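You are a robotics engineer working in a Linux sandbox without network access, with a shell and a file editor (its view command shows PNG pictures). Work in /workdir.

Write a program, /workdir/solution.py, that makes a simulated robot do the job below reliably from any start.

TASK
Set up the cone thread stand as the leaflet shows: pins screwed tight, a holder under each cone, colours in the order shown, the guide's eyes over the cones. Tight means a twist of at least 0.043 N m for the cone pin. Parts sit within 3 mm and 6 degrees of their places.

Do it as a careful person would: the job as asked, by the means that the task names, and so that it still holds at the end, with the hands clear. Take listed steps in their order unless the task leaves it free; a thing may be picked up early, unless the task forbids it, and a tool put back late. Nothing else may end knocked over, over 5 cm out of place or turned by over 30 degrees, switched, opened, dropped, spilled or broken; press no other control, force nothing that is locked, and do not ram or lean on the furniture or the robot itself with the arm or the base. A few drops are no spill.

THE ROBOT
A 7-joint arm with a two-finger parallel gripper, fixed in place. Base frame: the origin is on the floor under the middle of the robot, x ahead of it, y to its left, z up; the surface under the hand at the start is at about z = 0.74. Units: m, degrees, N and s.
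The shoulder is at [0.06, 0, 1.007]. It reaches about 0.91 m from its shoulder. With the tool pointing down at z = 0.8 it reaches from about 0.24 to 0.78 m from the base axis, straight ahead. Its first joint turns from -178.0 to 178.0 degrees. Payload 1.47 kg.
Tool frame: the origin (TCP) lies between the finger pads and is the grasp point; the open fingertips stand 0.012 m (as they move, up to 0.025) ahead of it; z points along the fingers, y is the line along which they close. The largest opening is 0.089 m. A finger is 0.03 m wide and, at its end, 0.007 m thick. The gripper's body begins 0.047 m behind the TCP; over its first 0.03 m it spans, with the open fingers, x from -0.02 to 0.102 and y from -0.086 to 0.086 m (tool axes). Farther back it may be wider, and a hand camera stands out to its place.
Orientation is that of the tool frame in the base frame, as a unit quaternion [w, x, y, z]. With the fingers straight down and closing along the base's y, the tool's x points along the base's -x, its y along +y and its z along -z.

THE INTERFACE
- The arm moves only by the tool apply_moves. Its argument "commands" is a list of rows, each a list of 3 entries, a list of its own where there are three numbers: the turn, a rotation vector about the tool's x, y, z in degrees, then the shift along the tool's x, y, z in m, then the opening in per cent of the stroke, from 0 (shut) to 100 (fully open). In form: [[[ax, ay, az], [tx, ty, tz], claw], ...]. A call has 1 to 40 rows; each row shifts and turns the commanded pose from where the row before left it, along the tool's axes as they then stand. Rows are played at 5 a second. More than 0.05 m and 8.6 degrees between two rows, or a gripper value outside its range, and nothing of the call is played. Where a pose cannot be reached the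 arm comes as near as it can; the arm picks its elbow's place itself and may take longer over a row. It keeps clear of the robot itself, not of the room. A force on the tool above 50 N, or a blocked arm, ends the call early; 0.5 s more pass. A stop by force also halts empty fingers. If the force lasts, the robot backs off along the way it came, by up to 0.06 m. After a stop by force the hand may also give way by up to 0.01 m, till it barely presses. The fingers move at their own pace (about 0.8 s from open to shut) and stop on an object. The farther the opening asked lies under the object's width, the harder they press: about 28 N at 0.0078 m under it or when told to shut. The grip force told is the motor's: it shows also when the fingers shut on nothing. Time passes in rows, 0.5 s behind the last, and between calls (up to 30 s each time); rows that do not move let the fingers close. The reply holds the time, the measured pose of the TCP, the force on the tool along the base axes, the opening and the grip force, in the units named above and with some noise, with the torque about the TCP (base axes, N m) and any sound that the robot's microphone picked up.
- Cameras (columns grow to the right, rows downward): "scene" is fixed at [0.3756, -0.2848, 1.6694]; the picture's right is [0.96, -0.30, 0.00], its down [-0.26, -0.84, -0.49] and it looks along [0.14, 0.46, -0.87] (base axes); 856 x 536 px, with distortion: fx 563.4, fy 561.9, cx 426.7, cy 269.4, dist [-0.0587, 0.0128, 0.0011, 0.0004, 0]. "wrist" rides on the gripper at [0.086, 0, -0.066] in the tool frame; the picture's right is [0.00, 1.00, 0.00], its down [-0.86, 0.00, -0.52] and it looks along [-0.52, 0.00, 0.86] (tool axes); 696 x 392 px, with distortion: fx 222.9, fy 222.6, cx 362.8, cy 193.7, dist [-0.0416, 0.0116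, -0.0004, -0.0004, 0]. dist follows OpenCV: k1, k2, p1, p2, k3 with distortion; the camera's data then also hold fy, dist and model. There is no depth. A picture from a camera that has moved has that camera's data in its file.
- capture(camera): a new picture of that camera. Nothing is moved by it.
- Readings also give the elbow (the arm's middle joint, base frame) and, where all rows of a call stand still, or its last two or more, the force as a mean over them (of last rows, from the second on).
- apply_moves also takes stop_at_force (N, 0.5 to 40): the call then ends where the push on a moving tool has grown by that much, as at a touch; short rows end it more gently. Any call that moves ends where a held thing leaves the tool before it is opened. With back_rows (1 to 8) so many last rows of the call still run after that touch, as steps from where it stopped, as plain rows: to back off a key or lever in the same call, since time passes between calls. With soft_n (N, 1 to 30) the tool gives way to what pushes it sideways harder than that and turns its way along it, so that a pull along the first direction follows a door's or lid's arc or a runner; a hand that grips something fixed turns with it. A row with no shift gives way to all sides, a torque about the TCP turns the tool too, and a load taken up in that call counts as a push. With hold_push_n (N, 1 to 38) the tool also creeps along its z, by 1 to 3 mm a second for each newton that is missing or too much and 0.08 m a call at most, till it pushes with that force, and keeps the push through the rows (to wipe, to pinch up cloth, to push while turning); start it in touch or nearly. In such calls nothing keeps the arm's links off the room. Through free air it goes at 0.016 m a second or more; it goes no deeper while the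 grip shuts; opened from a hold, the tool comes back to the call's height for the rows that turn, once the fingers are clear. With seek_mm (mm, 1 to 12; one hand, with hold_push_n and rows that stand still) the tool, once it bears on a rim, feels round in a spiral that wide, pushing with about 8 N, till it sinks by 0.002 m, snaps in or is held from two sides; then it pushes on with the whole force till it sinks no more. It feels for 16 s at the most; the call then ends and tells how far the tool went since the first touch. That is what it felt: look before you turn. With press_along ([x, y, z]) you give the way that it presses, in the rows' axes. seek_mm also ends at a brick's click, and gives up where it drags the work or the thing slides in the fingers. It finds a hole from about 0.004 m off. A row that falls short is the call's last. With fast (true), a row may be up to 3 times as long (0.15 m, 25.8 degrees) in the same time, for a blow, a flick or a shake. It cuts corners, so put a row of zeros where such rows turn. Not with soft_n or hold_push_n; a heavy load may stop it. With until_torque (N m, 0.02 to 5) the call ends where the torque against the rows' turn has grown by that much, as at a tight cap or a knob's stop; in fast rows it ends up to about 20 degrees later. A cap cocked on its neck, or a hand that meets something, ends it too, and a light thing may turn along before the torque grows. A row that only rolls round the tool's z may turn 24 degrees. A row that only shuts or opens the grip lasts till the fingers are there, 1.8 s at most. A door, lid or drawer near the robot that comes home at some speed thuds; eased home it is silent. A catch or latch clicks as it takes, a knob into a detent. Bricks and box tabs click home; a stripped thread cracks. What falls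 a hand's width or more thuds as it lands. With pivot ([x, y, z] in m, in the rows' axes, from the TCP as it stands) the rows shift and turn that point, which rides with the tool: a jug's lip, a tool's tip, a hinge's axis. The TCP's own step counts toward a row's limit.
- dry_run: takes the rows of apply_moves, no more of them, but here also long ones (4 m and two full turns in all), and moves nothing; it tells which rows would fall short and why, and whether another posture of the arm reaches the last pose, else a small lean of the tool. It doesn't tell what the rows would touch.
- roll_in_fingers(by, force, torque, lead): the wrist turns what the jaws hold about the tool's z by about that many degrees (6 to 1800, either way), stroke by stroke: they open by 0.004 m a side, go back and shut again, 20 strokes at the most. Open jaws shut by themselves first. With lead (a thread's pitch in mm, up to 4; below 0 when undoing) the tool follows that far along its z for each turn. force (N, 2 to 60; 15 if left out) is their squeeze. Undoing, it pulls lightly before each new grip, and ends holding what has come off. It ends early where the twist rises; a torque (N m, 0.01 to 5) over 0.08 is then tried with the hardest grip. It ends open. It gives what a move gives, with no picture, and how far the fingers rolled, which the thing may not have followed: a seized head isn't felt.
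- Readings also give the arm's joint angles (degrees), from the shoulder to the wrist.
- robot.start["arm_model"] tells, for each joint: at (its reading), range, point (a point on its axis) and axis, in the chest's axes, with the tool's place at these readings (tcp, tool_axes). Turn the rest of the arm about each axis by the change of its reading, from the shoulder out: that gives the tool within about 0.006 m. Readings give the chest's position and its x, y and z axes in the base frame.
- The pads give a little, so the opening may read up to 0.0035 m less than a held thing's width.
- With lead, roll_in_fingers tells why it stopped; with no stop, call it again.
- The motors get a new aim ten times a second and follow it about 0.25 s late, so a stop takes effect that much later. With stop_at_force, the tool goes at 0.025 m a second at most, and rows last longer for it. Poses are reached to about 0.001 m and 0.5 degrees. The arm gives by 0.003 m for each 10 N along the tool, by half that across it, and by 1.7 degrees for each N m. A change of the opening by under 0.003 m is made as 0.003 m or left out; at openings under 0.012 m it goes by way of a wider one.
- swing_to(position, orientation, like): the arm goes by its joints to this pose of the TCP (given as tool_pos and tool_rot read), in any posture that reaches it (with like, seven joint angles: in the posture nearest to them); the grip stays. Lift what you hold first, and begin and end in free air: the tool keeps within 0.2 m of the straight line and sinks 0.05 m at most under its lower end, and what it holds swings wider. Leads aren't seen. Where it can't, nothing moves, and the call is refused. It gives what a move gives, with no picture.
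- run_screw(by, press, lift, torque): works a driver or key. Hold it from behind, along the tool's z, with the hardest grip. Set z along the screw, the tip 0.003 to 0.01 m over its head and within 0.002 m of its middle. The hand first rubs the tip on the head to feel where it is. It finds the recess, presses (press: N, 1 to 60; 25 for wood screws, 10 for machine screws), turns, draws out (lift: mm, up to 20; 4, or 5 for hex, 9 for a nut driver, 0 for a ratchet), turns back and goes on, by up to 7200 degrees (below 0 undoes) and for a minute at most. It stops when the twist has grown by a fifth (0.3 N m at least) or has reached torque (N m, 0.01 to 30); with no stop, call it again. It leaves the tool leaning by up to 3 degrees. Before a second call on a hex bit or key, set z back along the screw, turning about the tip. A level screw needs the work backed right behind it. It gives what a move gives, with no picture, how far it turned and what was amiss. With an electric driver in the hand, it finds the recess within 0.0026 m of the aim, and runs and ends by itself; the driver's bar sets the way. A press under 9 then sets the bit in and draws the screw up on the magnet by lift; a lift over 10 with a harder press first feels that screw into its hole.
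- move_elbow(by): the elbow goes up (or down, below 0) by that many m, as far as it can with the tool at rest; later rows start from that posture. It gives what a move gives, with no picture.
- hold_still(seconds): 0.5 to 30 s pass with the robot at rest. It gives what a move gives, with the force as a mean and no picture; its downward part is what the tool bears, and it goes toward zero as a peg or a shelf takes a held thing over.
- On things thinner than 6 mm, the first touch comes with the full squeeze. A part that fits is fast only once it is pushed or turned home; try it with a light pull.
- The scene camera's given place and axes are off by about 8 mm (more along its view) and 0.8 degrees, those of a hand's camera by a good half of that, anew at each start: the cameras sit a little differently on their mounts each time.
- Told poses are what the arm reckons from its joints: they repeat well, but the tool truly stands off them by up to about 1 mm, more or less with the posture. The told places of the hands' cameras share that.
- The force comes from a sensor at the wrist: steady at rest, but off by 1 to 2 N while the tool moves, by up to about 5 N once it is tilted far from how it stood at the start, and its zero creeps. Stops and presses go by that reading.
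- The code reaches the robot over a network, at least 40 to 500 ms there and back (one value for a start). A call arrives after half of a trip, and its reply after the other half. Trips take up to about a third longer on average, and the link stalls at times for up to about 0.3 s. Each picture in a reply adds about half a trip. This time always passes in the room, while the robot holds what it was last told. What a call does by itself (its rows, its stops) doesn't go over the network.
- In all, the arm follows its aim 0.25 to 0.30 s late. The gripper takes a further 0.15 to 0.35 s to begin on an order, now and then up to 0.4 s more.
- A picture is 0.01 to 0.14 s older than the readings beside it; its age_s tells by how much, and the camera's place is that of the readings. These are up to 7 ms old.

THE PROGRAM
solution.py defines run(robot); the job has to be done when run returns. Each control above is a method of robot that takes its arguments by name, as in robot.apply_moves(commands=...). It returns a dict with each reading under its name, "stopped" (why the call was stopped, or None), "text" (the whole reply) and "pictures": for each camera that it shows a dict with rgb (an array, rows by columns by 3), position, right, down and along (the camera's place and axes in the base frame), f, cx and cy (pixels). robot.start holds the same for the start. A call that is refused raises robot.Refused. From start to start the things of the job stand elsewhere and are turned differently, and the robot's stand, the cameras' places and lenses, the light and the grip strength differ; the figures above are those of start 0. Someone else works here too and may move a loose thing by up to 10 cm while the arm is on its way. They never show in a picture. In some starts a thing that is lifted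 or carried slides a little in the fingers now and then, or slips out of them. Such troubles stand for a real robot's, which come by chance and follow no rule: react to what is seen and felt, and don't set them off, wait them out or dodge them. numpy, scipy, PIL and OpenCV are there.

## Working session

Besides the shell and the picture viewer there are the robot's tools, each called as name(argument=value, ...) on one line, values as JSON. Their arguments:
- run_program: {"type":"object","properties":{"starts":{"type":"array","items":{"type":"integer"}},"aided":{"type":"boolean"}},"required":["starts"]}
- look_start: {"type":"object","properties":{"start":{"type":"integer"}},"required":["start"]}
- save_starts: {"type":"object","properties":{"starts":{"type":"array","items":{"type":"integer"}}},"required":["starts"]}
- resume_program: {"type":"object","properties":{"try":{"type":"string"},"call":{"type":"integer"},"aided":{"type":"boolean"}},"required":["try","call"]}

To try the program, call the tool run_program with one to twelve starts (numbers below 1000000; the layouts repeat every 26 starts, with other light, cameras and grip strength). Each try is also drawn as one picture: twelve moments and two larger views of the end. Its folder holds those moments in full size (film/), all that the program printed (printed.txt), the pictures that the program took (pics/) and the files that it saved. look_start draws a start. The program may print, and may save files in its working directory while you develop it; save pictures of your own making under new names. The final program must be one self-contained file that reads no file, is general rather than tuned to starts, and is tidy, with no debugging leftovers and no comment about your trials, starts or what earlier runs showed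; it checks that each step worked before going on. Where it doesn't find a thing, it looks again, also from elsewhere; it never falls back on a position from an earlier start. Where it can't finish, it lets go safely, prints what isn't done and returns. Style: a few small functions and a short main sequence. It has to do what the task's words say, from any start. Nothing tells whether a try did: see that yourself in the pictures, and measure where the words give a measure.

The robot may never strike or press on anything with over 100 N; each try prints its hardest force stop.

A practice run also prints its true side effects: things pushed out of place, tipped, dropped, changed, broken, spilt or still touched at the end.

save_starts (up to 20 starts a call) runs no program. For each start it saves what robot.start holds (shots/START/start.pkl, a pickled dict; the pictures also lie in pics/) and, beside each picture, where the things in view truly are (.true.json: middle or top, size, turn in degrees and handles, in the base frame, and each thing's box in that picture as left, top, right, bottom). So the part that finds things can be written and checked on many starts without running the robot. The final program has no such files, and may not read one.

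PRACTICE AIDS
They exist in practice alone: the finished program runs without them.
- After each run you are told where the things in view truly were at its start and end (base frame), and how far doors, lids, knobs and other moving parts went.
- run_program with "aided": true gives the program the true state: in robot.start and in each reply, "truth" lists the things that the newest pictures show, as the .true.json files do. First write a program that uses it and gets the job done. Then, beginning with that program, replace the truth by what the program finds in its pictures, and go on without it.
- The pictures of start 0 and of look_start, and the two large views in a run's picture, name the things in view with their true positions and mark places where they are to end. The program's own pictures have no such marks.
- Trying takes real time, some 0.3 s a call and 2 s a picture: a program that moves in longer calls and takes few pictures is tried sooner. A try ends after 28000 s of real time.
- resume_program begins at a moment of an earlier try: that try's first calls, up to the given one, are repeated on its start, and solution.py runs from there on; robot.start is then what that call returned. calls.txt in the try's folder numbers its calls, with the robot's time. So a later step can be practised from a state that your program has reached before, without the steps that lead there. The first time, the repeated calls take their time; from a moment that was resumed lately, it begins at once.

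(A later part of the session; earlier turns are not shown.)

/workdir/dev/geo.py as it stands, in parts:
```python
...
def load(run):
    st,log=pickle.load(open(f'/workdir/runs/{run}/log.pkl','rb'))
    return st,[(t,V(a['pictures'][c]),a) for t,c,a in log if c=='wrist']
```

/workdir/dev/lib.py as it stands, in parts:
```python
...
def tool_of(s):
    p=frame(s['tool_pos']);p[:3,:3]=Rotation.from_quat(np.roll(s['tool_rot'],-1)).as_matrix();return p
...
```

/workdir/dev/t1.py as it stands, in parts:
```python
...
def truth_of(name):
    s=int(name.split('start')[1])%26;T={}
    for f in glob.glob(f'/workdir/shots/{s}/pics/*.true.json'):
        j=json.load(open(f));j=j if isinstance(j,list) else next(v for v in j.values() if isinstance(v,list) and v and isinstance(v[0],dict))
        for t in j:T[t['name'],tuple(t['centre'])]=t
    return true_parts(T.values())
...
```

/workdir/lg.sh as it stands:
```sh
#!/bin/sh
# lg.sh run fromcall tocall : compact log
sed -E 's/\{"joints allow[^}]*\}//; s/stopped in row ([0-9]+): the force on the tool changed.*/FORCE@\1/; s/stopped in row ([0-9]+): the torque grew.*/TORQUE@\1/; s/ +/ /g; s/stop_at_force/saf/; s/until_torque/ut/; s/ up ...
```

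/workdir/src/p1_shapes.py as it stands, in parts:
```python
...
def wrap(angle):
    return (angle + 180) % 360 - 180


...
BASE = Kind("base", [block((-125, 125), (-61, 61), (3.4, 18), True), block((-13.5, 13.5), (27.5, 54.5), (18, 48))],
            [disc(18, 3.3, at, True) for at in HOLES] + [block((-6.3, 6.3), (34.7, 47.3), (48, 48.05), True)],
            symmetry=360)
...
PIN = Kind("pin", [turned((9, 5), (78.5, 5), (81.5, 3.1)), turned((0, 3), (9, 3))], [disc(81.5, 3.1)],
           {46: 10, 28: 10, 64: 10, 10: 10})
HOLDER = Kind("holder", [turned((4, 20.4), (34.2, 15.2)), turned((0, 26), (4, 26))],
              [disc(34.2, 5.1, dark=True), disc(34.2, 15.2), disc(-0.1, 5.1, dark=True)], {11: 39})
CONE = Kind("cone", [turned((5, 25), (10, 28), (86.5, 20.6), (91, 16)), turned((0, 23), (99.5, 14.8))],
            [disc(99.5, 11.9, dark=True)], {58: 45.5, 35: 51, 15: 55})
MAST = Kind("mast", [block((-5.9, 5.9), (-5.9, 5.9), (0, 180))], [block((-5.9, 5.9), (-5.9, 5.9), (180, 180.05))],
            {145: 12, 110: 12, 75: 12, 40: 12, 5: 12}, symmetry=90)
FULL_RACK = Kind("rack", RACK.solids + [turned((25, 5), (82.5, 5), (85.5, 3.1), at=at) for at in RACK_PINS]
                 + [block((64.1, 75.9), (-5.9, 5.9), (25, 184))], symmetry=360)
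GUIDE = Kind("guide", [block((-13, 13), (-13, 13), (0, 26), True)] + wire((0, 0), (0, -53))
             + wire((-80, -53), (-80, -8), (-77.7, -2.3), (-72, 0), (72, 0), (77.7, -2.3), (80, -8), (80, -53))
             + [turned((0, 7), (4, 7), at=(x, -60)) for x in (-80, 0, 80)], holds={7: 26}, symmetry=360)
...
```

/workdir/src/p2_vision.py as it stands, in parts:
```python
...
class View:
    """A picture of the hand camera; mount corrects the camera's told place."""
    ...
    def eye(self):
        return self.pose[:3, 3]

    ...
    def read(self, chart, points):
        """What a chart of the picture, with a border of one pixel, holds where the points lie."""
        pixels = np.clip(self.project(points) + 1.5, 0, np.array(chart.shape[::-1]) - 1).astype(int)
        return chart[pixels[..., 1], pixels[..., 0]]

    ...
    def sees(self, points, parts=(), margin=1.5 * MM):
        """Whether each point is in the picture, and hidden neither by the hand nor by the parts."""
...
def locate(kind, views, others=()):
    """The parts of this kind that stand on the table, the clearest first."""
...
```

```bash
cd /workdir && cat dev/e_tight.py | head -60; ls runs | head -80 | tr '\n' ' '; for r in runs/01[456]_*; do echo == $r; head -c 1500 $r/printed.txt; done
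```

```text
def run(robot):
    arm = Arm(robot); arm.claw = 0
    def yaw():
        return [(t['yaw']) for t in arm.state.get('truth', []) if t['name'] == 'cone pin' and abs(t['centre'][1] - arm.state['tool_pos'][1]) < 0.03]
    robot.capture(camera='wrist')
    arm.play(arm.still()); start = arm.tool
    arm.wind(60, 8, 0); print(yaw())
    for dz, dx in ((0, 0), (-0.012, 0), (-0.024, 0), (0.012, 0), (0.022, 0), (0, 0.008), (0, 0.012)):
        arm.grip(0.04)
        tool = shifted(hand(start[:3, 3], 100), UP * dz) @ frame([dx, 0, 0])
        arm.follow(arc(arm.tool, tool)); arm.follow([tool])
        idle = arm.twist(3)
        arm.grip(0); M = []
        for i in range(12):
            arm.wind(3, 3, 0); M.append(arm.state['moment'][2])
        print(dz, dx, round(idle, 3), np.round(np.array(M) * 100), np.mean(M[3:]).round(3), arm.state['finger_force'], arm.state['ft_force'], yaw())
002_start1 004_start0 005_start0 006_start0 007_start0 008_start0 009_start0 010_start0 011_start1 011_start14 011_start2 011_start21 011_start3 011_start9 012_start0 012_start6 013_start1 013_start10 013_start2 013_start4 013_start5 013_start6 013_start7 013_start9 014_start7 015_start7 016_start10 017_start21 018_start14 018_start3 019_start3 020_start3 021_start11 021_start12 021_start13 021_start14 021_start3 021_start8 022_start11 022_start12 022_start14 022_start16 022_start17 022_start8 023_start0 024_start6 025_start6 026_start6 027_start21 027_start3 027_start8 027_start9 028_start8 029_start1 029_start10 029_start11 029_start12 029_start13 029_start14 029_start15 029_start16 029_start2 029_start4 029_start5 029_start7 030_start11 030_start14 030_start15 030_start17 030_start18 030_start19 030_start20 030_start22 030_start23 030_start24 030_start25 030_start26 == runs/014_start7
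['stopped', 'text', 'taken', 'truth', 'pictures']
start h-175.8 M [0.06, -0.03, 0.01] F [-0.1, -0.9, -0.3] w 0.01 ff 22.0 [(-23.0, 0.79)] None
20 h164.4 M [0.01, -0.04, -0.01] F [0.0, -0.4, -0.1] w 0.01 ff 21.9 [(-43.0, 0.79)] None
+3 h161.4 M [0.11, -0.02, 0.0] F [-0.1, -0.8, -0.4] w 0.01 ff 22.1 [(-46.0, 0.79)] None
+3 h158.2 M [0.06, 0.01, 0.0] F [-0.1, -0.3, 0.1] w 0.01 ff 22.3 [(-49.0, 0.79)] None
+3 h155.4 M [0.03, -0.08, -0.01] F [-0.5, -0.3, -0.1] w 0.01 ff 22.1 [(-52.0, 0.79)] None
+3 h152.3 M [0.02, -0.06, 0.01] F [-0.3, -0.3, -0.2] w 0.01 ff 21.8 [(-55.0, 0.79)] None
+3 h149.1 M [0.02, -0.01, 0.0] F [0.0, -0.2, 0.4] w 0.01 ff 22.0 [(-58.0, 0.79)] None
+3 h146.5 M [0.02, -0.04, 0.01] F [-0.3, 0.0, 0.3] w 0.01 ff 21.7 [(-61.0, 0.79)] None
+3 h143.2 M [0.05, -0.06, 0.02] F [-0.4, -0.3, 0.2] w 0.01 ff 22.4 [(-64.0, 0.79)] None
+3 h140.5 M [0.06, -0.01, 0.03] F [0.1, -0.6, 0.1] w 0.01 ff 21.7 [(-67.0, 0.79)] None
+3 h137.5 M [0.06, -0.02, 0.03] F [0.0, -0.5, 0.3] w 0.01 ff 21.6 [(-70.0, 0.79)] None
+3 h134.5 M [0.07, -0.05, 0.03] F [-0.3, -0.5, 0.5] w 0.01 ff 22.2 [(-73.0, 0.79)] None
+3 h131.2 M [0.0, -0.08, 0.03] F [1.0, -1.4, 0.4] w 0.01 ff 21.9 [(-76.0, 0.79)] None
+3 h128.7 M [0.07, -0.11, 0.06] F [-0.1, -1.2, 0.5] w 0.01 ff 22.3 [(-79.0, 0.79)] None
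+3 h125.4 M [0.1, -0.08, 0.04] F [-0.2, -1.1, 0.3] w 0.01 ff 21.8 [(-82.0, 0.79)] None
+3 h122.3 M [0.12, -0.01, 0.06] F [0.1, -1.0, 0.3] w 0.01 ff 21.7 [(-85.0, 0.79)] None
+3 h119.3 M [0.11, -0.08, 0.05] F [-0.8, -0.== runs/015_start7
[-82.0]
0 0 -0.003 [ 3. -1.  0.  6.  5.  4.  5.  6.  6.  4.  3.  5.] 0.049 21.6 [-0.8, -0.9, 0.3] [-86.0]
-0.012 0 0.01 [6. 5. 6. 3. 5. 1. 8. 7. 4. 7. 4. 5.] 0.049 21.7 [-2.6, -2.1, 0.8] [-86.0]
-0.024 0 0.0 [7. 2. 5. 1. 5. 6. 7. 7. 7. 4. 5. 3.] 0.05 21.8 [-3.0, -0.5, 1.0] [-86.0]
0.012 0 0.01 [5. 5. 3. 1. 4. 5. 5. 6. 4. 3. 3. 2.] 0.037 21.5 [0.2, -0.3, 0.2] [-86.0]
0.022 0 0.01 [ 5.  5.  3.  4.  4.  5.  6.  6.  7. -3.  2.  5.] 0.04 21.8 [0.6, -0.5, 0.7] [-86.0]
0 0.008 0.013 [ 6.  6.  6.  4.  8.  9. 11. 11.  9.  6.  9.  6.] 0.081 22.2 [8.8, 0.8, 0.6] [-86.0]
0 0.012 0.013 [ 5.  6.  7.  7. 15. 12. 13. 16. 11. 12. 12. 13.] 0.123 21.3 [8.9, 0.8, 0.1] [-85.0]
== runs/016_start10
553.5 306 -7.3 30.1 [553.2 306.  978.6] [553.  306.3 974.6] -7.0 30.3 [0.8, -0.2, -0.1]  [(' mast', [0.561, 0.308, 0.848], -98.0, 0), ('guide', [0.534, 0.309, 0.951], -97.0, 1)]
554.5 306 -7.3 30.1 [554.1 305.2 978.3] [554.2 305.7 974.7] -7.0 30.0 [0.4, -0.3, 0.1]  [(' mast', [0.561, 0.308, 0.848], -98.0, 0), ('guide', [0.535, 0.308, 0.951], -97.0, 0)]
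555.5 306 -7.3 30.1 [556.1 306.2 978.5] [556.2 306.5 974.7] -7.5 30.2 [0.8, -0.1, 0.0]  [(' mast', [0.561, 0.308, 0.848], -98.0, 0), ('guide', [0.537, 0.309, 0.951], -97.0, 0)]
556.5 306 -7.3 30.1 [556.4 305.6 978.4] [556.7 306.2 974.6] -7.5 30.2 [0.6, -0.4, 0.1]  [(' mast', [0.561, 0.308, 0.848], -98.0, 0), ('guide', [0.537, 0.309, 0.951], -97.0, 0)]
553.5 307 -7.3 30.1 [553.5 307.1 978.8] [553.7 306.8 967.1] -7.3 29.9 [0.8, 0.1, -0.5] IN [(' mast', [0.561, 0.307, 0.848], -98.0, 0), ('guide', [0.534, 0.31, 0.943], -97.0, 0)]
554.5 307 -7.3 30.1 [554.7 306.4 977.6] [554.2 306.8 965.7] -7.2 30.3 [0.8, 0.0, -0.7] IN [(' mast', [0.561, 0.307, 0.848], -98.0, 0), ('guide', [0.535, 0.31, 0.942], -97.0, 0)]
555.5 307 -7.3 30.1 [555.6 306.4 978.4] [555.1 307.3 966. ] -7.3 29.9 [0.7, 0.0, -0.6] IN [(' mast', [0.561, 0.308, 0.848], -98.0, 0), ('guide', [0.536, 0.31, 0.942], -97.0, 0)]
556.5 307 -7.3 30.1 [556.5 307.2 978.2] [556.4 307.3 974.9] -7.5 30.2 [1.0, -0.2, 0.2]  [(' mast', [0.561, 0.308, 0.848], -98.0, 0), ('guide', [0.537, 0.31, 0.951], -97.0, 0)]
553.5 308 -7.3 30.1 [553.3 308.6 978.3] [553.6 308.5 965.9] -7.1 30.0 [0.9, -0.2,
```

```bash
cd /workdir && grep -A0 -E '\-> \[[-0-9. ]+\]$' runs/029_start7/log.txt | cut -c1-70 | head -48 | awk '{printf "%s ", $0; if (NR%3==0) print ""}' | sed 's/  */ /g'; ./lg.sh 029_start7 76 112 150 | head -50
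```

```text
 126.9 #55 -> [1.] -- 137.7 #59 -> [-0.] 
-- 148.2 #63 -> [1.] -- 
 159.0 #67 -> [1.] -- 169.6 #71 -> [1.] 
-- 180.4 #75 -> [1.] -- 
 191.2 #79 -> [-2.] -- 197.7 #83 -> [1.] 
-- 208.8 #91 -> [ 1. -1. -1. 0. -1.] -- 
 220.0 #99 -> [ 0. -1. 1. 0. 0.] -- 230.9 #107 -> [3. 2. 3. 1. 4.] 
-- 242.2 #115 -> [ 1. 2. 2. -2. 2.] -- 
 253.5 #123 -> [5. 4. 1. 1. 1.] -- 264.7 #131 -> [ 4. -0. 4. 2. 1.] 
-- 276.1 #139 -> [4. 6. 1. 4. 7.] -- 
 337.1 #168 -> [0.] -- 348.2 #172 -> [2.] 
-- 358.9 #176 -> [-0.] -- 
 369.9 #180 -> [1.] -- 380.6 #184 -> [2.] 
-- 391.4 #188 -> [1.] -- 
 402.1 #192 -> [1.] -- 408.6 #196 -> [-2.] 
-- 419.9 #204 -> [-0. -1. 1. 0. 0.] -- 
 180.4 #76 . 1 [523. 316. 825.9] h174.2 t0.2 F [0.1 1. 0. ] M0.010 w10.0 g22 J23,27,12,105,-7,48,-135 e23 
 181.9 #77 . 16 [522.7 316.7 825.1] h-106.0 t-0.4 F [-1.2 2.3 0.7] M-0.010 w10.0 g22 J68,33,-39,104,26,52,123 e81 
 185.9 #78 . 1 [523.6 315.5 824.4] h-106.0 t-0.4 F [-0.3 -0.1 -0.4] M0.010 w23.7 g0 J68,33,-38,104,26,52,123 e82 
 187.2 #79 . 16 [523.1 316. 826. ] h174.3 t0.0 F [ 0. -0.4 0. ] M0.000 w23.7 g0 J25,27,11,105,-6,48,-136 e20 
 191.2 #79 -> [-2.]
 191.2 #79 stroke pin[522.9 315.4 755. ] y19.3 80.000 0 1
 191.2 #80 . 1 [523.2 316. 826.1] h174.3 t0.0 F [ 0.2 -0.2 0.1] M0.000 w9.6 g22 J25,27,11,105,-6,48,-136 e20 
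 192.5 #81 . 6 [522.4 315.2 825.7] h94.0 t0.1 F [-2.8 -2.2 0.9] M0.010 w10.0 g22 J36,27,-2,106,1,48,-61 e3 
 194.4 #82 . 1 [523.1 316. 825.8] h94.0 t0.1 F [-0.6 -0.4 0. ] M0.010 w24.1 g0 J36,27,-2,105,1,48,-61 e3 
 195.7 #83 . 6 [523.6 315.7 826. ] h174.2 t0.4 F [-0.3 -0.3 -0.2] M0.000 w24.1 g0 J24,27,12,105,-7,48,-136 e23 
 197.7 #83 -> [1.]
 197.7 #83 stroke pin[522.9 315.4 755. ] y19.3 50 0 5
 197.7 #84 . 1 [523.6 316. 826. ] h174.2 t0.4 F [ 0. 0.3 -0.2] M0.010 w10.0 g22 J24,27,12,105,-7,48,-136 e23 
 199.0 #85 . 3 [523.5 315.7 826. ] h164.1 t0.3 F [ 1.9 2.1 -0.3] M0.000 w10.0 g22 J25,27,10,105,-6,48,-126 e20 
 200.3 #86 . 3 [523.5 315.5 825.9] h154.1 t0.4 F [-0.7 -0.3 0.5] M-0.020 w10.0 g22 J26,27,9,105,-5,48,-117 e16 
 201.6 #87 . 3 [523.4 315.4 825.9] h144.3 t0.4 F [-0.5 -0.7 -0.2] M-0.010 w10.0 g22 J30,27,5,106,-2,48,-109 e9 
 203.0 #88 . 3 [523.2 315.3 825.9] h133.9 t0.4 F [-0.1 -0.4 0.1] M0.000 w10.0 g22 J31,27,3,106,-1,48,-99 e6 
 204.3 #89 . 3 [523. 315.1 825.9] h123.9 t0.4 F [-0.7 -0.7 0.5] M-0.010 w10.0 g22 J33,27,2,106,-0,48,-90 e3 
 205.7 #90 . 1 [523. 315.1 825.9] h124.1 t0.4 F [-0.3 -0.1 0.6] M-0.010 w23.7 g0 J33,27,2,106,-0,48,-90 e3 
 207.0 #91 . 5 [523.4 315.4 825.9] h174.0 t0.2 F [-0.3 -0.3 0.1] M0.010 w23.7 g0 J24,27,11,105,-7,48,-136 e21 
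 208.8 #91 -> [ 1. -1. -1. 0. -1.]
 208.8 #91 stroke pin[522.9 315.4 755. ] y19.3 50 0 5
 208.8 #92 . 1 [523.5 316.1 825.9] h174.0 t0.2 F [-0.1 1.6 0. ] M0.000 w10.0 g22 J24,27,11,105,-7,48,-136 e21 
 210.3 #93 . 3 [523.3 315.9 825.9] h164.3 t0.1 F [1.8 1.9 0.3] M0.010 w10.0 g22 J25,27,10,105,-6,48,-126 e19 
 211.6 #94 . 3 [523.3 315.7 825.8] h154.2 t0.2 F [-0.7 0.3 -0.1] M-0.010 w10.0 g22 J27,27,8,105,-5,48,-117 e16 
 213.0 #95 . 3 [523.2 315.6 825.8] h144.1 t0.1 F [-0.4 0.1 0.4] M0.010 w10.0 g22 J28,27,7,105,-4,48,-108 e13 
 214.3 #96 . 3 [523.1 315.2 825.7] h134.1 t0.3 F [-0.8 -0.8 0.1] M0.010 w10.0 g22 J30,27,5,106,-3,48,-98 e10 
 215.6 #97 . 3 [523. 315.1 825.6] h124.1 t0.2 F [-1. -0.8 0.3] M0.010 w10.0 g22 J33,27,2,106,-1,48,-90 e3 
 217.0 #98 . 1 [523.2 315.3 826.1] h124.1 t0.2 F [-0.2 -0.3 -0.4] M0.000 w24.1 g0 J33,27,2,106,-1,48,-90 e4 
 218.3 #99 . 5 [523. 315.4 826.1] h173.9 t0.1 F [-0.4 -0.6 0.4] M0.000 w24.1 g0 J24,27,11,105,-7,48,-135 e22 
 220.0 #99 -> [ 0. -1. 1. 0. 0.]
 220.0 #99 stroke pin[522.9 315.4 755. ] y19.3 50 0 5
 220.0 #100 . 1 [522.9 316. 826.1] h174.5 t0.1 F [-0.3 1.2 -0.1] M0.020 w10.0 g22 J24,27,12,105,-7,48,-136 e22 
 221.3 #101 . 3 [522.9 315.9 826.1] h164.1 t0.1 F [-0.3 0. 0.2] M0.030 w9.6 g22 J25,27,10,105,-6,48,-126 e19 
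 222.6 #102 . 3 [523. 315.7 826.1] h154.3 t0.1 F [-0.6 -0.2 0.7] M0.020 w10.0 g22 J27,27,8,105,-5,48,-117 e17 
 223.9 #103 . 3 [523.1 315.5 826. ] h144.3 t0.1 F [-0.1 -0.9 0.1] M0.030 w10.0 g22 J28,27,7,105,-4,48,-107 e13 
 225.3 #104 . 3 [523.2 315.3 826.2] h134.4 t0.1 F [-0.4 -1.1 0.2] M0.010 w10.0 g22 J31,27,3,105,-2,48,-99 e6 
 226.6 #105 . 3 [523. 315.2 826.2] h124.3 t0.2 F [-0.2 -1.2 0.1] M0.040 w10.0 g22 J33,27,2,105,-1,48,-90 e3 
 227.9 #106 . 1 [523. 315.2 826.2] h124.3 t0.2 F [-0.5 -0.7 0.5] M0.000 w23.7 g0 J33,27,2,105,-1,48,-90 e3 
 229.2 #107 . 5 [522.8 315.6 826. ] h174.2 t0.0 F [-0.3 -0.7 0.3] M0.020 w23.7 g0 J24,27,11,106,-7,48,-135 e21 
 230.9 #107 -> [3. 2. 3. 1. 4.]
 230.9 #107 stroke pin[522.9 315.4 755. ] y19.3 50 0 5
 230.9 #108 . 1 [522.9 316.1 825.8] h174.2 t0.0 F [0. 0.8 0.1] M0.010 w10.0 g22 J24,27,11,106,-7,48,-135 e21 
 232.3 #109 . 3 [523.1 315.9 825.8] h164.3 t0.0 F [-1. -0.2 0.3] M0.020 w10.0 g22 J26,27,10,105,-6,48,-126 e19 
 233.6 #110 . 3 [523.1 315.8 825.8] h154.1 t0.0 F [-0.1 -0.6 0.3] M0.040 w10.0 g22 J27,27,8,105,-5,48,-117 e15 
 234.9 #111 . 3 [522.9 315.7 825.7] h144.4 t0.1 F [-0.9 -0.2 -0.1] M0.030 w10.0 g22 J28,27,7,105,-4,48,-108 e13 
 236.3 #112 . 3 [523.1 315.3 825.9] h134.4 t0.1 F [-0.4 -1.2 -0.1] M0.000 w10.0 g22 J30,27,5,105,-3,48,-98 e10 
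```

save_starts(starts=[1000,1001,1002,1003,1004,1005,1006,1007,1008,1009,1010,1011,1012,1013,1014,1015,1016,1017,1018,1019])

```text
shots/1000: start.pkl, pics/000_scene.true.json, pics/000_wrist.true.json
shots/1001: start.pkl, pics/000_scene.true.json, pics/000_wrist.true.json
shots/1002: start.pkl, pics/000_scene.true.json, pics/000_wrist.true.json
shots/1003: start.pkl, pics/000_scene.true.json, pics/000_wrist.true.json
shots/1004: start.pkl, pics/000_scene.true.json, pics/000_wrist.true.json
shots/1005: start.pkl, pics/000_scene.true.json, pics/000_wrist.true.json
shots/1006: start.pkl, pics/000_scene.true.json, pics/000_wrist.true.json
shots/1007: start.pkl, pics/000_scene.true.json, pics/000_wrist.true.json
shots/1008: start.pkl, pics/000_scene.true.json, pics/000_wrist.true.json
shots/1009: start.pkl, pics/000_scene.true.json, pics/000_wrist.true.json
shots/1010: start.pkl, pics/000_scene.true.json, pics/000_wrist.true.json
shots/1011: start.pkl, pics/000_scene.true.json, pics/000_wrist.true.json
shots/1012: start.pkl, pics/000_scene.true.json, pics/000_wrist.true.json
shots/1013: start.pkl, pics/000_scene.true.json, pics/000_wrist.true.json
shots/1014: start.pkl, pics/000_scene.true.json, pics/000_wrist.true.json
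shots/1015: start.pkl, pics/000_scene.true.json, pics/000_wrist.true.json
shots/1016: start.pkl, pics/000_scene.true.json, pics/000_wrist.true.json
shots/1017: start.pkl, pics/000_scene.true.json, pics/000_wrist.true.json
shots/1018: start.pkl, pics/000_scene.true.json, pics/000_wrist.true.json
shots/1019: start.pkl, pics/000_scene.true.json, pics/000_wrist.true.json
```

save_starts(starts=[1020,1021,1022,1023,1024,1025,1026,1027,1028,1029,1030,1031,1032,1033,1034,1035,1036,1037,1038,1039])

```text
shots/1020: start.pkl, pics/000_scene.true.json, pics/000_wrist.true.json
shots/1021: start.pkl, pics/000_scene.true.json, pics/000_wrist.true.json
shots/1022: start.pkl, pics/000_scene.true.json, pics/000_wrist.true.json
shots/1023: start.pkl, pics/000_scene.true.json, pics/000_wrist.true.json
shots/1024: start.pkl, pics/000_scene.true.json, pics/000_wrist.true.json
shots/1025: start.pkl, pics/000_scene.true.json, pics/000_wrist.true.json
shots/1026: start.pkl, pics/000_scene.true.json, pics/000_wrist.true.json
shots/1027: start.pkl, pics/000_scene.true.json, pics/000_wrist.true.json
shots/1028: start.pkl, pics/000_scene.true.json, pics/000_wrist.true.json
shots/1029: start.pkl, pics/000_scene.true.json, pics/000_wrist.true.json
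shots/1030: start.pkl, pics/000_scene.true.json, pics/000_wrist.true.json
shots/1031: start.pkl, pics/000_scene.true.json, pics/000_wrist.true.json
shots/1032: start.pkl, pics/000_scene.true.json, pics/000_wrist.true.json
shots/1033: start.pkl, pics/000_scene.true.json, pics/000_wrist.true.json
shots/1034: start.pkl, pics/000_scene.true.json, pics/000_wrist.true.json
shots/1035: start.pkl, pics/000_scene.true.json, pics/000_wrist.true.json
shots/1036: start.pkl, pics/000_scene.true.json, pics/000_wrist.true.json
shots/1037: start.pkl, pics/000_scene.true.json, pics/000_wrist.true.json
shots/1038: start.pkl, pics/000_scene.true.json, pics/000_wrist.true.json
shots/1039: start.pkl, pics/000_scene.true.json, pics/000_wrist.true.json
```

save_starts(starts=[1040,1041,1042,1043,1044,1045,1046,1047,1048,1049,1050,1051,1052,1053,1054,1055,1056,1057,1058,1059])

```text
shots/1040: start.pkl, pics/000_scene.true.json, pics/000_wrist.true.json
shots/1041: start.pkl, pics/000_scene.true.json, pics/000_wrist.true.json
shots/1042: start.pkl, pics/000_scene.true.json, pics/000_wrist.true.json
shots/1043: start.pkl, pics/000_scene.true.json, pics/000_wrist.true.json
shots/1044: start.pkl, pics/000_scene.true.json, pics/000_wrist.true.json
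shots/1045: start.pkl, pics/000_scene.true.json, pics/000_wrist.true.json
shots/1046: start.pkl, pics/000_scene.true.json, pics/000_wrist.true.json
shots/1047: start.pkl, pics/000_scene.true.json, pics/000_wrist.true.json
shots/1048: start.pkl, pics/000_scene.true.json, pics/000_wrist.true.json
shots/1049: start.pkl, pics/000_scene.true.json, pics/000_wrist.true.json
shots/1050: start.pkl, pics/000_scene.true.json, pics/000_wrist.true.json
shots/1051: start.pkl, pics/000_scene.true.json, pics/000_wrist.true.json
shots/1052: start.pkl, pics/000_scene.true.json, pics/000_wrist.true.json
shots/1053: start.pkl, pics/000_scene.true.json, pics/000_wrist.true.json
shots/1054: start.pkl, pics/000_scene.true.json, pics/000_wrist.true.json
shots/1055: start.pkl, pics/000_scene.true.json, pics/000_wrist.true.json
shots/1056: start.pkl, pics/000_scene.true.json, pics/000_wrist.true.json
shots/1057: start.pkl, pics/000_scene.true.json, pics/000_wrist.true.json
shots/1058: start.pkl, pics/000_scene.true.json, pics/000_wrist.true.json
shots/1059: start.pkl, pics/000_scene.true.json, pics/000_wrist.true.json
```

```bash
cd /workdir; cat mont.py; python3 - <<'EOF'
import json
for s in (12,1000):
    j=json.load(open(f'/workdir/shots/{s}/pics/000_wrist.true.json'));j=j if isinstance(j,list) else next(v for v in j.values() if isinstance(v,list))
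    print(s,[(t['name'],t['centre'],t['yaw']) for t in j])
EOF
```

```text
import cv2,numpy as np,sys
def mont(files,out,cols=2,scale=1.0):
    ims=[cv2.imread(f) if isinstance(f,str) else f for f in files]
    ims=[cv2.resize(i,None,fx=scale,fy=scale,interpolation=cv2.INTER_CUBIC if scale>1 else cv2.INTER_AREA) for i in ims]
    h=max(i.shape[0] for i in ims);w=max(i.shape[1] for i in ims)
    rows=(len(ims)+cols-1)//cols
    M=np.zeros((rows*h,cols*w,3),np.uint8)
    for k,i in enumerate(ims):
        M[k//cols*h:k//cols*h+i.shape[0],k%cols*w:k%cols*w+i.shape[1]]=i
    cv2.imwrite(out,M)
if __name__=='__main__':
    mont(sys.argv[4:],sys.argv[1],int(sys.argv[2]),float(sys.argv[3]))
12 [('cone stand base', [0.486, 0.235, 0.764], 166.0), ('cone holder', [0.526, -0.038, 0.757], -148.0), ('thread cone', [0.703, 0.391, 0.79], 30.0), ('cone holder', [0.695, 0.15, 0.757], -146.0), ('thread cone', [0.417, 0.084, 0.79], 93.0), ('cone holder', [0.674, 0.04, 0.757], 118.0), ('thread cone', [0.565, 0.08, 0.79], -29.0), ('square mast', [0.6, 0.475, 0.834], -90.0), ('thread guide', [0.525, 0.609, 0.753], 73.0), ('cone pin', [0.46, 0.475, 0.784], -90.0), ('cone pin', [0.505, 0.475, 0.784], -90.0), ('cone pin', [0.55, 0.475, 0.784], -90.0), ('plain roller', [0.51, -0.11, 0.758], -90.0), ('leader roller', [0.518, -0.166, 0.758], -90.0)]
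1000 [('cone stand base', [0.486, 0.235, 0.764], 166.0), ('cone holder', [0.526, -0.038, 0.757], -148.0), ('thread cone', [0.703, 0.391, 0.79], 30.0), ('cone holder', [0.695, 0.15, 0.757], -146.0), ('thread cone', [0.417, 0.084, 0.79], 93.0), ('cone holder', [0.674, 0.04, 0.757], 118.0), ('thread cone', [0.565, 0.08, 0.79], -29.0), ('square mast', [0.6, 0.475, 0.834], -90.0), ('thread guide', [0.525, 0.609, 0.753], 73.0), ('cone pin', [0.46, 0.475, 0.784], -90.0), ('cone pin', [0.505, 0.475, 0.784], -90.0), ('cone pin', [0.55, 0.475, 0.784], -90.0)]
```

```bash
cd /workdir && cat > dev/l1.py <<'EOF'
exec(open('/workdir/dev/t1.py').read().split("if __name__")[0])
np.set_printoptions(precision=2,suppress=True,linewidth=200)
def one(s):
    st=pickle.load(open(f'/workdir/shots/{s}/start.pkl','rb'));pic=st['pictures']['wrist'];v=View(pic,tool_of(st),st['grip_width'],np.eye(4));T=truth_of(f'x_start{s}')
    rgb=pic['rgb'].astype(np.float32);l=rgb.min(2);tab=l>.7*np.percentile(l,97);med=np.median(rgb[tab],0)
    g=v.rgb.mean(2);noise=np.median(abs(g-cv2.medianBlur(g,5))[tab])*1.48
    gr=lambda im:np.hypot(cv2.Sobel(im,-1,1,0),cv2.Sobel(im,-1,0,1));sharp=np.percentile(gr(g),99.7)/np.percentile(gr(cv2.GaussianBlur(g,None,2)),99.7)
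    res=[]
    for K in(BASE,FULL_RACK,CONE,HOLDER,GUIDE):
        tt=[t for t in T if t.kind.name==K.name];F=locate(K,[v],[])
        for t in tt:
            vis=v.sees(t.cloud,[o for o in T if o is not t and not(K is FULL_RACK and o.kind in(PIN,MAST))]).mean()
            f=[f for f in F if norm(f.position-t.position)<.02 and (not K.square or abs(wrap(f.yaw-t.yaw))<10)]
            res.append((K.name,vis,norm((t.position-v.eye)[:2]),f[0].score if f else 0,f[0].colour if f else ''))
    return dict(s=s,med=med,noise=noise,sharp=sharp,sat=(rgb.max(2)>=254).mean(),res=res)
if __name__=='__main__':
    S=(list(range(26))+list(range(1000,1060)))[int(sys.argv[1])::2]
    pickle.dump([one(s) for s in S],open(f'/workdir/tmp/l1_{sys.argv[1]}.pkl','wb'))
EOF
export OMP_NUM_THREADS=1; (python3 dev/l1.py 0 & python3 dev/l1.py 1; wait) 2>&1 | tail -5
cat > dev/l2.py <<'EOF'
import pickle,numpy as np
D=sorted(sum((pickle.load(open(f'/workdir/tmp/l1_{i}.pkl','rb')) for i in(0,1)),[]),key=lambda d:d['s'])
for name,G in(('old',[d for d in D if d['s']<100]),('new',[d for d in D if d['s']>100])):
    for k,f in(('bright',lambda d:d['med'].mean()),('r/b',lambda d:d['med'][0]/d['med'][2]),('noise',lambda d:d['noise']*100),('sharp',lambda d:d['sharp']),('sat',lambda d:d['sat'])):
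        print(name,k,np.percentile([f(d) for d in G],[0,10,50,90,100]).round(2))
for d in D:
    same=[e for e in D if e['s']%26==d['s']%26];bad=[]
    for i,r in enumerate(d['res']):
        best=max(e['res'][i][3] for e in same);cols={e['res'][i][4] for e in same}-{''}
        if best>.45 and r[3]<.4*best or len(cols)>1:bad.append(f'{r[0]}{r[4]} vis{r[1]:.1f} d{r[2]:.2f} {r[3]:.2f}/{best:.2f}')
    if bad:print(d['s'],d['med'],f"n{d['noise']*100:.1f} sh{d['sharp']:.2f} sat{d['sat']:.2f}",bad)
EOF
python3 dev/l2.py
```

```text
old bright [147.33 154.   177.67 207.   235.33]
old r/b [1.03 1.11 1.18 1.28 1.35]
old noise [0.28 0.32 0.56 1.2  1.44]
old sharp [1.76 1.89 2.18 2.67 2.88]
old sat [0.   0.   0.   0.02 0.25]
new bright [138.67 145.8  177.5  206.03 234.33]
new r/b [1.09 1.13 1.2  1.28 1.34]
new noise [0.25 0.37 0.71 1.22 1.53]
new sharp [1.86 2.   2.29 2.62 2.89]
new sat [0.   0.   0.   0.01 0.17]
2 [161. 160. 153.] n0.3 sh1.85 sat0.00 ['base vis0.3 d0.32 0.00/0.96', 'rack vis0.0 d0.48 0.00/0.93', 'cone vis0.1 d0.14 0.00/1.00', 'cone vis0.0 d0.14 0.00/0.95', 'guide vis0.0 d0.38 0.00/0.57']
3 [210. 207. 203.] n0.7 sh2.33 sat0.00 ['conepurple vis1.0 d0.35 0.27/0.86']
4 [162. 144. 136.] n1.3 sh2.00 sat0.00 ['conecream vis1.0 d0.50 0.24/0.66', 'holder vis0.6 d0.33 0.00/0.60']
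5 [225. 203. 182.] n0.7 sh1.95 sat0.01 ['base vis0.4 d0.52 0.00/0.73', 'cone vis1.0 d0.62 0.00/0.53', 'conepurple vis0.0 d0.63 0.14/0.85', 'holder vis0.1 d0.82 0.00/0.58']
6 [186. 163. 147.] n0.3 sh1.99 sat0.00 ['cone vis0.0 d0.46 0.00/1.00', 'holder vis0.3 d0.54 0.00/0.67']
7 [221. 210. 191.] n0.5 sh2.74 sat0.00 ['base vis1.0 d0.28 0.00/0.79', 'rack vis0.9 d0.44 0.00/0.64', 'cone vis1.0 d0.09 0.00/0.75', 'cone vis0.8 d0.32 0.00/0.93']
8 [192. 182. 167.] n0.6 sh2.51 sat0.00 ['cone vis1.0 d0.46 0.00/0.75', 'cone vis0.1 d0.38 0.00/0.89']
9 [192. 172. 148.] n1.2 sh2.17 sat0.00 ['rack vis0.3 d0.59 0.00/0.52', 'cone vis0.4 d0.42 0.00/0.88']
10 [216. 192. 176.] n0.3 sh2.13 sat0.00 ['cone vis1.0 d0.66 0.00/0.82', 'cone vis0.0 d0.51 0.00/1.11', 'coneorange vis1.0 d0.39 0.14/1.14', 'holder vis0.0 d0.74 0.00/0.92', 'holder vis0.9 d0.66 0.00/0.82', 'holder vis0.0 d0.61 0.00/0.90', 'guide vis0.3 d0.58 0.00/0.56']
11 [160. 155. 145.] n0.3 sh1.81 sat0.00 ['base vis1.0 d0.10 0.19/0.84']
12 [178. 174. 160.] n1.2 sh2.31 sat0.00 ['cone vis0.0 d0.48 0.00/0.68']
13 [191. 178. 164.] n1.1 sh2.23 sat0.00 ['rack vis0.6 d0.61 0.00/0.62', 'cone vis0.1 d0.44 0.00/0.62']
15 [203.5 188.  167. ] n0.5 sh2.54 sat0.00 ['base vis0.2 d0.48 0.00/0.83', 'rack vis0.0 d0.59 0.00/0.89', 'guide vis0.0 d0.72 0.00/0.62']
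16 [200. 190. 175.] n0.3 sh2.40 sat0.00 ['rack vis1.0 d0.57 0.00/0.67']
17 [243. 222. 203.] n0.7 sh2.74 sat0.12 ['holder vis0.0 d0.65 0.00/0.48']
18 [254. 237. 215.] n0.4 sh2.05 sat0.25 ['conecream vis1.0 d0.50 0.12/0.73']
19 [173. 163. 148.] n1.2 sh2.14 sat0.00 ['rack vis1.0 d0.60 0.00/1.00', 'cone vis0.0 d0.49 0.00/0.91', 'guide vis0.1 d0.68 0.00/0.61']
20 [200. 186. 173.] n0.6 sh1.76 sat0.00 ['base vis0.4 d0.35 0.00/0.77', 'rack vis0.0 d0.51 0.00/0.59', 'cone vis0.2 d0.13 0.00/0.71', 'cone vis0.0 d0.37 0.00/0.98', 'cone vis0.0 d0.52 0.00/0.69', 'holder vis0.0 d0.26 0.00/0.87', 'holder vis0.5 d0.44 0.00/0.79', 'guide vis0.0 d0.65 0.00/0.59']
21 [219. 195. 171.] n0.4 sh2.19 sat0.00 ['cone vis0.0 d0.42 0.00/0.92']
22 [188. 171. 157.] n0.3 sh1.96 sat0.00 ['conecream vis0.9 d0.54 0.14/0.63']
23 [180. 169. 154.] n1.2 sh2.88 sat0.00 ['rack vis1.0 d0.23 0.10/0.56', 'conecream vis1.0 d0.29 0.17/0.76', 'cone vis0.6 d0.08 0.00/1.13']
24 [189. 169. 147.] n0.8 sh1.96 sat0.00 ['base vis0.9 d0.24 0.00/0.84', 'guide vis0.0 d0.42 0.00/0.57']
25 [194. 179. 160.] n1.1 sh1.92 sat0.00 ['conecream vis1.0 d0.25 0.30/0.95']
1000 [226. 203. 190.] n0.5 sh2.39 sat0.00 ['base vis0.4 d0.43 0.00/0.95', 'cone vis1.0 d0.59 0.00/0.68', 'cone vis0.4 d0.59 0.00/0.98', 'holder vis0.1 d0.65 0.00/0.83', 'holder vis0.0 d0.66 0.00/0.81', 'holder vis0.0 d0.70 0.00/0.81']
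1001 [185. 172. 158.] n1.4 sh2.40 sat0.00 ['rack vis0.3 d0.61 0.00/0.62', 'cone vis0.0 d0.44 0.00/0.62']
1003 [157. 147. 128.] n0.6 sh2.10 sat0.00 ['base vis0.7 d0.32 0.00/0.83', 'rack vis0.0 d0.44 0.00/0.89', 'guide vis0.0 d0.57 0.00/0.62']
1004 [182. 164. 144.] n1.2 sh2.68 sat0.00 ['rack vis1.0 d0.63 0.00/0.67', 'cone vis0.0 d0.53 0.00/0.53']
1005 [210. 194. 181.] n0.3 sh2.44 sat0.00 ['rack vis0.9 d0.51 0.00/0.95']
1006 [248. 222. 194.] n0.3 sh2.33 sat0.17 ['holder vis0.4 d0.61 0.18/0.53']
1007 [151. 143. 131.] n1.4 sh2.45 sat0.00 ['cone vis1.0 d0.23 0.00/0.88', 'guide vis0.3 d0.57 0.00/0.61']
1008 [193. 180. 164.] n0.5 sh2.31 sat0.01 ['holder vis0.6 d0.44 0.00/0.92']
1010 [200. 183. 162.] n0.6 sh2.37 sat0.00 ['cone vis0.0 d0.52 0.00/0.63', 'holder vis0.0 d0.59 0.00/0.61', 'guide vis0.2 d0.46 0.00/0.65']
1011 [162. 151. 139.] n1.0 sh2.36 sat0.00 ['base vis1.0 d0.18 0.40/1.09']
1012 [177. 168. 157.] n0.9 sh2.21 sat0.00 ['rack vis1.0 d0.13 0.00/0.72', 'holder vis0.0 d0.45 0.00/0.89', 'holder vis0.3 d0.57 0.00/0.82']
1014 [158. 141. 122.] n1.1 sh1.89 sat0.00 ['rack vis0.8 d0.67 0.00/0.75', 'cone vis1.0 d0.30 0.00/0.79', 'cone vis0.7 d0.35 0.00/0.93', 'holder vis0.3 d0.44 0.00/0.61', 'holder vis0.1 d0.57 0.00/0.72', 'guide vis0.0 d0.85 0.00/0.64']
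1016 [209. 192. 175.] n0.8 sh2.37 sat0.00 ['cone vis1.0 d0.54 0.00/0.98', 'holder vis0.2 d0.55 0.00/0.76', 'holder vis0.8 d0.52 0.00/0.81', 'holder vis0.1 d0.46 0.00/0.79']
1017 [180. 163. 148.] n0.6 sh2.24 sat0.00 ['rack vis0.3 d0.66 0.00/0.94', 'cone vis0.0 d0.52 0.00/0.86', 'holder vis0.7 d0.38 0.29/0.86']
1018 [220. 190. 177.] n0.8 sh2.24 sat0.00 ['rack vis1.0 d0.42 0.00/0.97', 'cone vis1.0 d0.58 0.00/0.66', 'cone vis0.0 d0.70 0.00/0.97', 'holder vis0.5 d0.60 0.31/0.84', 'holder vis0.9 d0.58 0.00/0.60', 'holder vis0.0 d0.66 0.00/0.75']
1019 [215. 186. 161.] n0.5 sh2.27 sat0.00 ['conecream vis1.0 d0.40 0.05/0.53']
1020 [238. 201. 179.] n0.9 sh2.34 sat0.03 ['cone vis0.0 d0.60 0.00/1.00', 'holder vis0.4 d0.69 0.00/0.67', 'holder vis1.0 d0.58 0.00/0.69']
1021 [180. 166. 150.] n1.1 sh2.63 sat0.00 ['rack vis0.3 d0.39 0.00/0.64', 'cone vis0.5 d0.29 0.00/0.75', 'cone vis0.0 d0.56 0.00/0.47', 'holder vis0.1 d0.40 0.00/0.82', 'holder vis1.0 d0.50 0.00/0.86']
1022 [183. 163. 144.] n1.5 sh2.72 sat0.00 ['coneorange vis0.4 d0.46 0.28/0.89']
1025 [186. 173. 156.] n1.2 sh1.88 sat0.00 ['cone vis0.8 d0.38 0.00/0.80', 'holder vis1.0 d0.52 0.00/0.70', 'holder vis0.6 d0.44 0.00/0.80', 'holder vis1.0 d0.44 0.00/0.77']
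1026 [193. 180. 170.] n0.5 sh2.35 sat0.00 ['holder vis0.7 d0.47 0.00/0.81', 'holder vis0.5 d0.51 0.07/0.81']
1027 [181. 166. 153.] n0.6 sh2.14 sat0.00 ['cone vis1.0 d0.65 0.00/0.62', 'cone vis1.0 d0.59 0.00/0.86', 'holder vis0.0 d0.67 0.00/0.81']
1028 [197. 174. 159.] n1.0 sh2.01 sat0.00 ['holder vis0.0 d0.66 0.00/0.92', 'holder vis1.0 d0.80 0.00/0.92']
1029 [175. 159. 141.] n1.5 sh2.32 sat0.00 ['base vis0.8 d0.40 0.00/0.83', 'rack vis0.0 d0.48 0.00/0.89', 'holder vis0.0 d0.41 0.00/0.81', 'guide vis0.0 d0.61 0.00/0.62']
1030 [179. 160. 142.] n0.9 sh2.35 sat0.00 ['rack vis0.9 d0.55 0.00/0.67']
1031 [150. 142. 132.] n1.1 sh2.09 sat0.00 ['cone vis0.4 d0.08 0.00/1.16']
1032 [213. 197. 177.] n0.3 sh2.04 sat0.00 ['rack vis0.3 d0.45 0.00/0.78', 'cone vis0.0 d0.53 0.00/0.73', 'cone vis0.2 d0.42 0.00/0.93', 'holder vis0.0 d0.65 0.00/0.53']
1033 [223. 198. 178.] n0.7 sh2.08 sat0.00 ['base vis0.6 d0.55 0.00/0.80', 'conecream vis0.3 d0.44 0.35/0.88', 'cone vis0.0 d0.72 0.00/0.91', 'cone vis0.0 d0.66 0.00/0.83']
1034 [238. 230. 218.] n0.9 sh2.28 sat0.06 ['rack vis0.1 d0.44 0.00/0.59', 'cone vis0.0 d0.29 0.00/0.98', 'cone vis0.8 d0.48 0.00/0.69', 'guide vis0.0 d0.58 0.00/0.59']
1035 [177. 156. 141.] n0.7 sh1.86 sat0.00 ['conecream vis0.3 d0.40 0.34/0.92']
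1037 [192. 178. 159.] n0.8 sh1.92 sat0.00 ['cone vis1.0 d0.37 0.00/0.76', 'holder vis0.0 d0.54 0.00/0.68']
1040 [153. 146. 131.] n0.4 sh2.41 sat0.00 ['cone vis0.2 d0.36 0.00/0.93', 'holder vis0.1 d0.45 0.00/0.61']
1041 [198. 185. 171.] n0.3 sh2.36 sat0.00 ['cone vis0.1 d0.42 0.00/0.74']
1043 [252. 236. 215.] n0.7 sh2.06 sat0.10 ['coneorange vis0.3 d0.63 0.20/1.01', 'holder vis0.0 d0.56 0.00/0.87', 'holder vis0.0 d0.75 0.00/0.86']
1045 [214. 201. 185.] n1.0 sh2.55 sat0.00 ['cone vis0.0 d0.49 0.00/0.85', 'holder vis0.1 d0.67 0.00/0.58', 'guide vis0.2 d0.46 0.00/0.65']
1046 [203. 195. 182.] n0.5 sh2.16 sat0.00 ['base vis0.8 d0.32 0.00/0.86', 'rack vis0.1 d0.45 0.00/0.66', 'guide vis0.0 d0.57 0.00/0.58']
1047 [190. 179. 162.] n0.8 sh2.47 sat0.00 ['cone vis0.8 d0.34 0.00/0.47']
1049 [160. 147. 131.] n0.6 sh2.44 sat0.00 ['rack vis0.5 d0.60 0.00/0.52', 'cone vis0.5 d0.42 0.00/0.88']
1050 [216. 201. 178.] n0.5 sh2.17 sat0.00 ['conecream vis0.2 d0.41 0.19/0.82']
1051 [215. 207. 190.] n0.5 sh1.98 sat0.00 ['rack vis0.1 d0.47 0.00/0.55']
1052 [178. 173. 163.] n0.6 sh2.37 sat0.00 ['rack vis1.0 d0.62 0.00/0.77', 'conecream vis1.0 d0.64 0.26/0.68', 'holder vis0.0 d0.47 0.00/0.81', 'guide vis0.1 d0.74 0.00/0.62']
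1053 [148. 141. 127.] n0.4 sh2.53 sat0.00 ['rack vis0.7 d0.52 0.00/0.62', 'coneorange vis0.3 d0.41 0.26/0.86']
1055 [207. 186. 166.] n0.8 sh2.20 sat0.00 ['cone vis1.0 d0.56 0.00/0.75', 'holder vis1.0 d0.55 0.00/0.85', 'holder vis0.9 d0.64 0.00/0.81']
1057 [207. 190. 167.] n0.6 sh1.93 sat0.00 ['base vis0.9 d0.34 0.00/0.94', 'rack vis1.0 d0.43 0.00/0.95', 'conecream vis1.0 d0.11 0.13/0.87', 'conepurple vis1.0 d0.05 0.15/1.16', 'cone vis1.0 d0.25 0.00/1.04', 'holder vis1.0 d0.14 0.21/0.90', 'holder vis0.4 d0.35 0.00/0.48', 'holder vis1.0 d0.26 0.00/0.83']
1058 [223. 196. 181.] n0.5 sh2.45 sat0.00 ['base vis1.0 d0.55 0.00/0.87', 'rack vis0.7 d0.54 0.00/0.78', 'cone vis0.0 d0.67 0.00/0.73', 'cone vis0.0 d0.56 0.00/0.93', 'holder vis0.1 d0.45 0.00/0.88', 'holder vis0.0 d0.79 0.00/0.53', 'guide vis0.0 d0.59 0.00/0.62']
1059 [181. 166. 151.] n0.3 sh2.22 sat0.00 ['cone vis1.0 d0.31 0.00/0.88', 'cone vis0.0 d0.58 0.00/0.91']
```

```bash
cd /workdir && python3 mont.py tmp/v.png 2 1 shots/1057/pics/000_wrist.png shots/7/pics/000_wrist.png shots/1012/pics/000_wrist.png shots/1007/pics/000_wrist.png; python3 - <<'EOF'
import pickle
for s in (1057,7,1012,1007):
    st=pickle.load(open(f'/workdir/shots/{s}/start.pkl','rb'));print(s,st['tool_pos'],st['tool_rot'],st['joint angles'])
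import numpy as np
P=np.array([[*pickle.load(open(f'/workdir/shots/{s}/start.pkl','rb'))['tool_pos']] for s in [*range(26),*range(1000,1060)]]);print(P.min(0),P.max(0))
EOF
```

```text
1057 [0.4617, -0.0317, 0.9966] [0.0, -0.001, 1.0, 0.0] [81.3, 62.3, -116.7, 121.6, 52.6, 95.4, 131.1]
7 [0.4778, 0.0057, 0.9955] [0.0, 0.0, 1.0, 0.0] [84.1, -39.2, -66.9, 121.4, -36.3, 78.9, -149.1]
1012 [0.3533, 0.394, 0.9836] [0.0, 0.0, 1.0, 0.0] [52.7, 3.5, 0.7, 110.0, 0.0, 66.5, -126.7]
1007 [0.4581, -0.0689, 1.0127] [0.0, -0.001, 1.0, 0.0] [-97.0, -49.9, 63.2, 120.7, 43.1, 88.1, 133.1]
[-0.0591 -0.2427  0.9808] [0.5037 0.523  1.0919]
```

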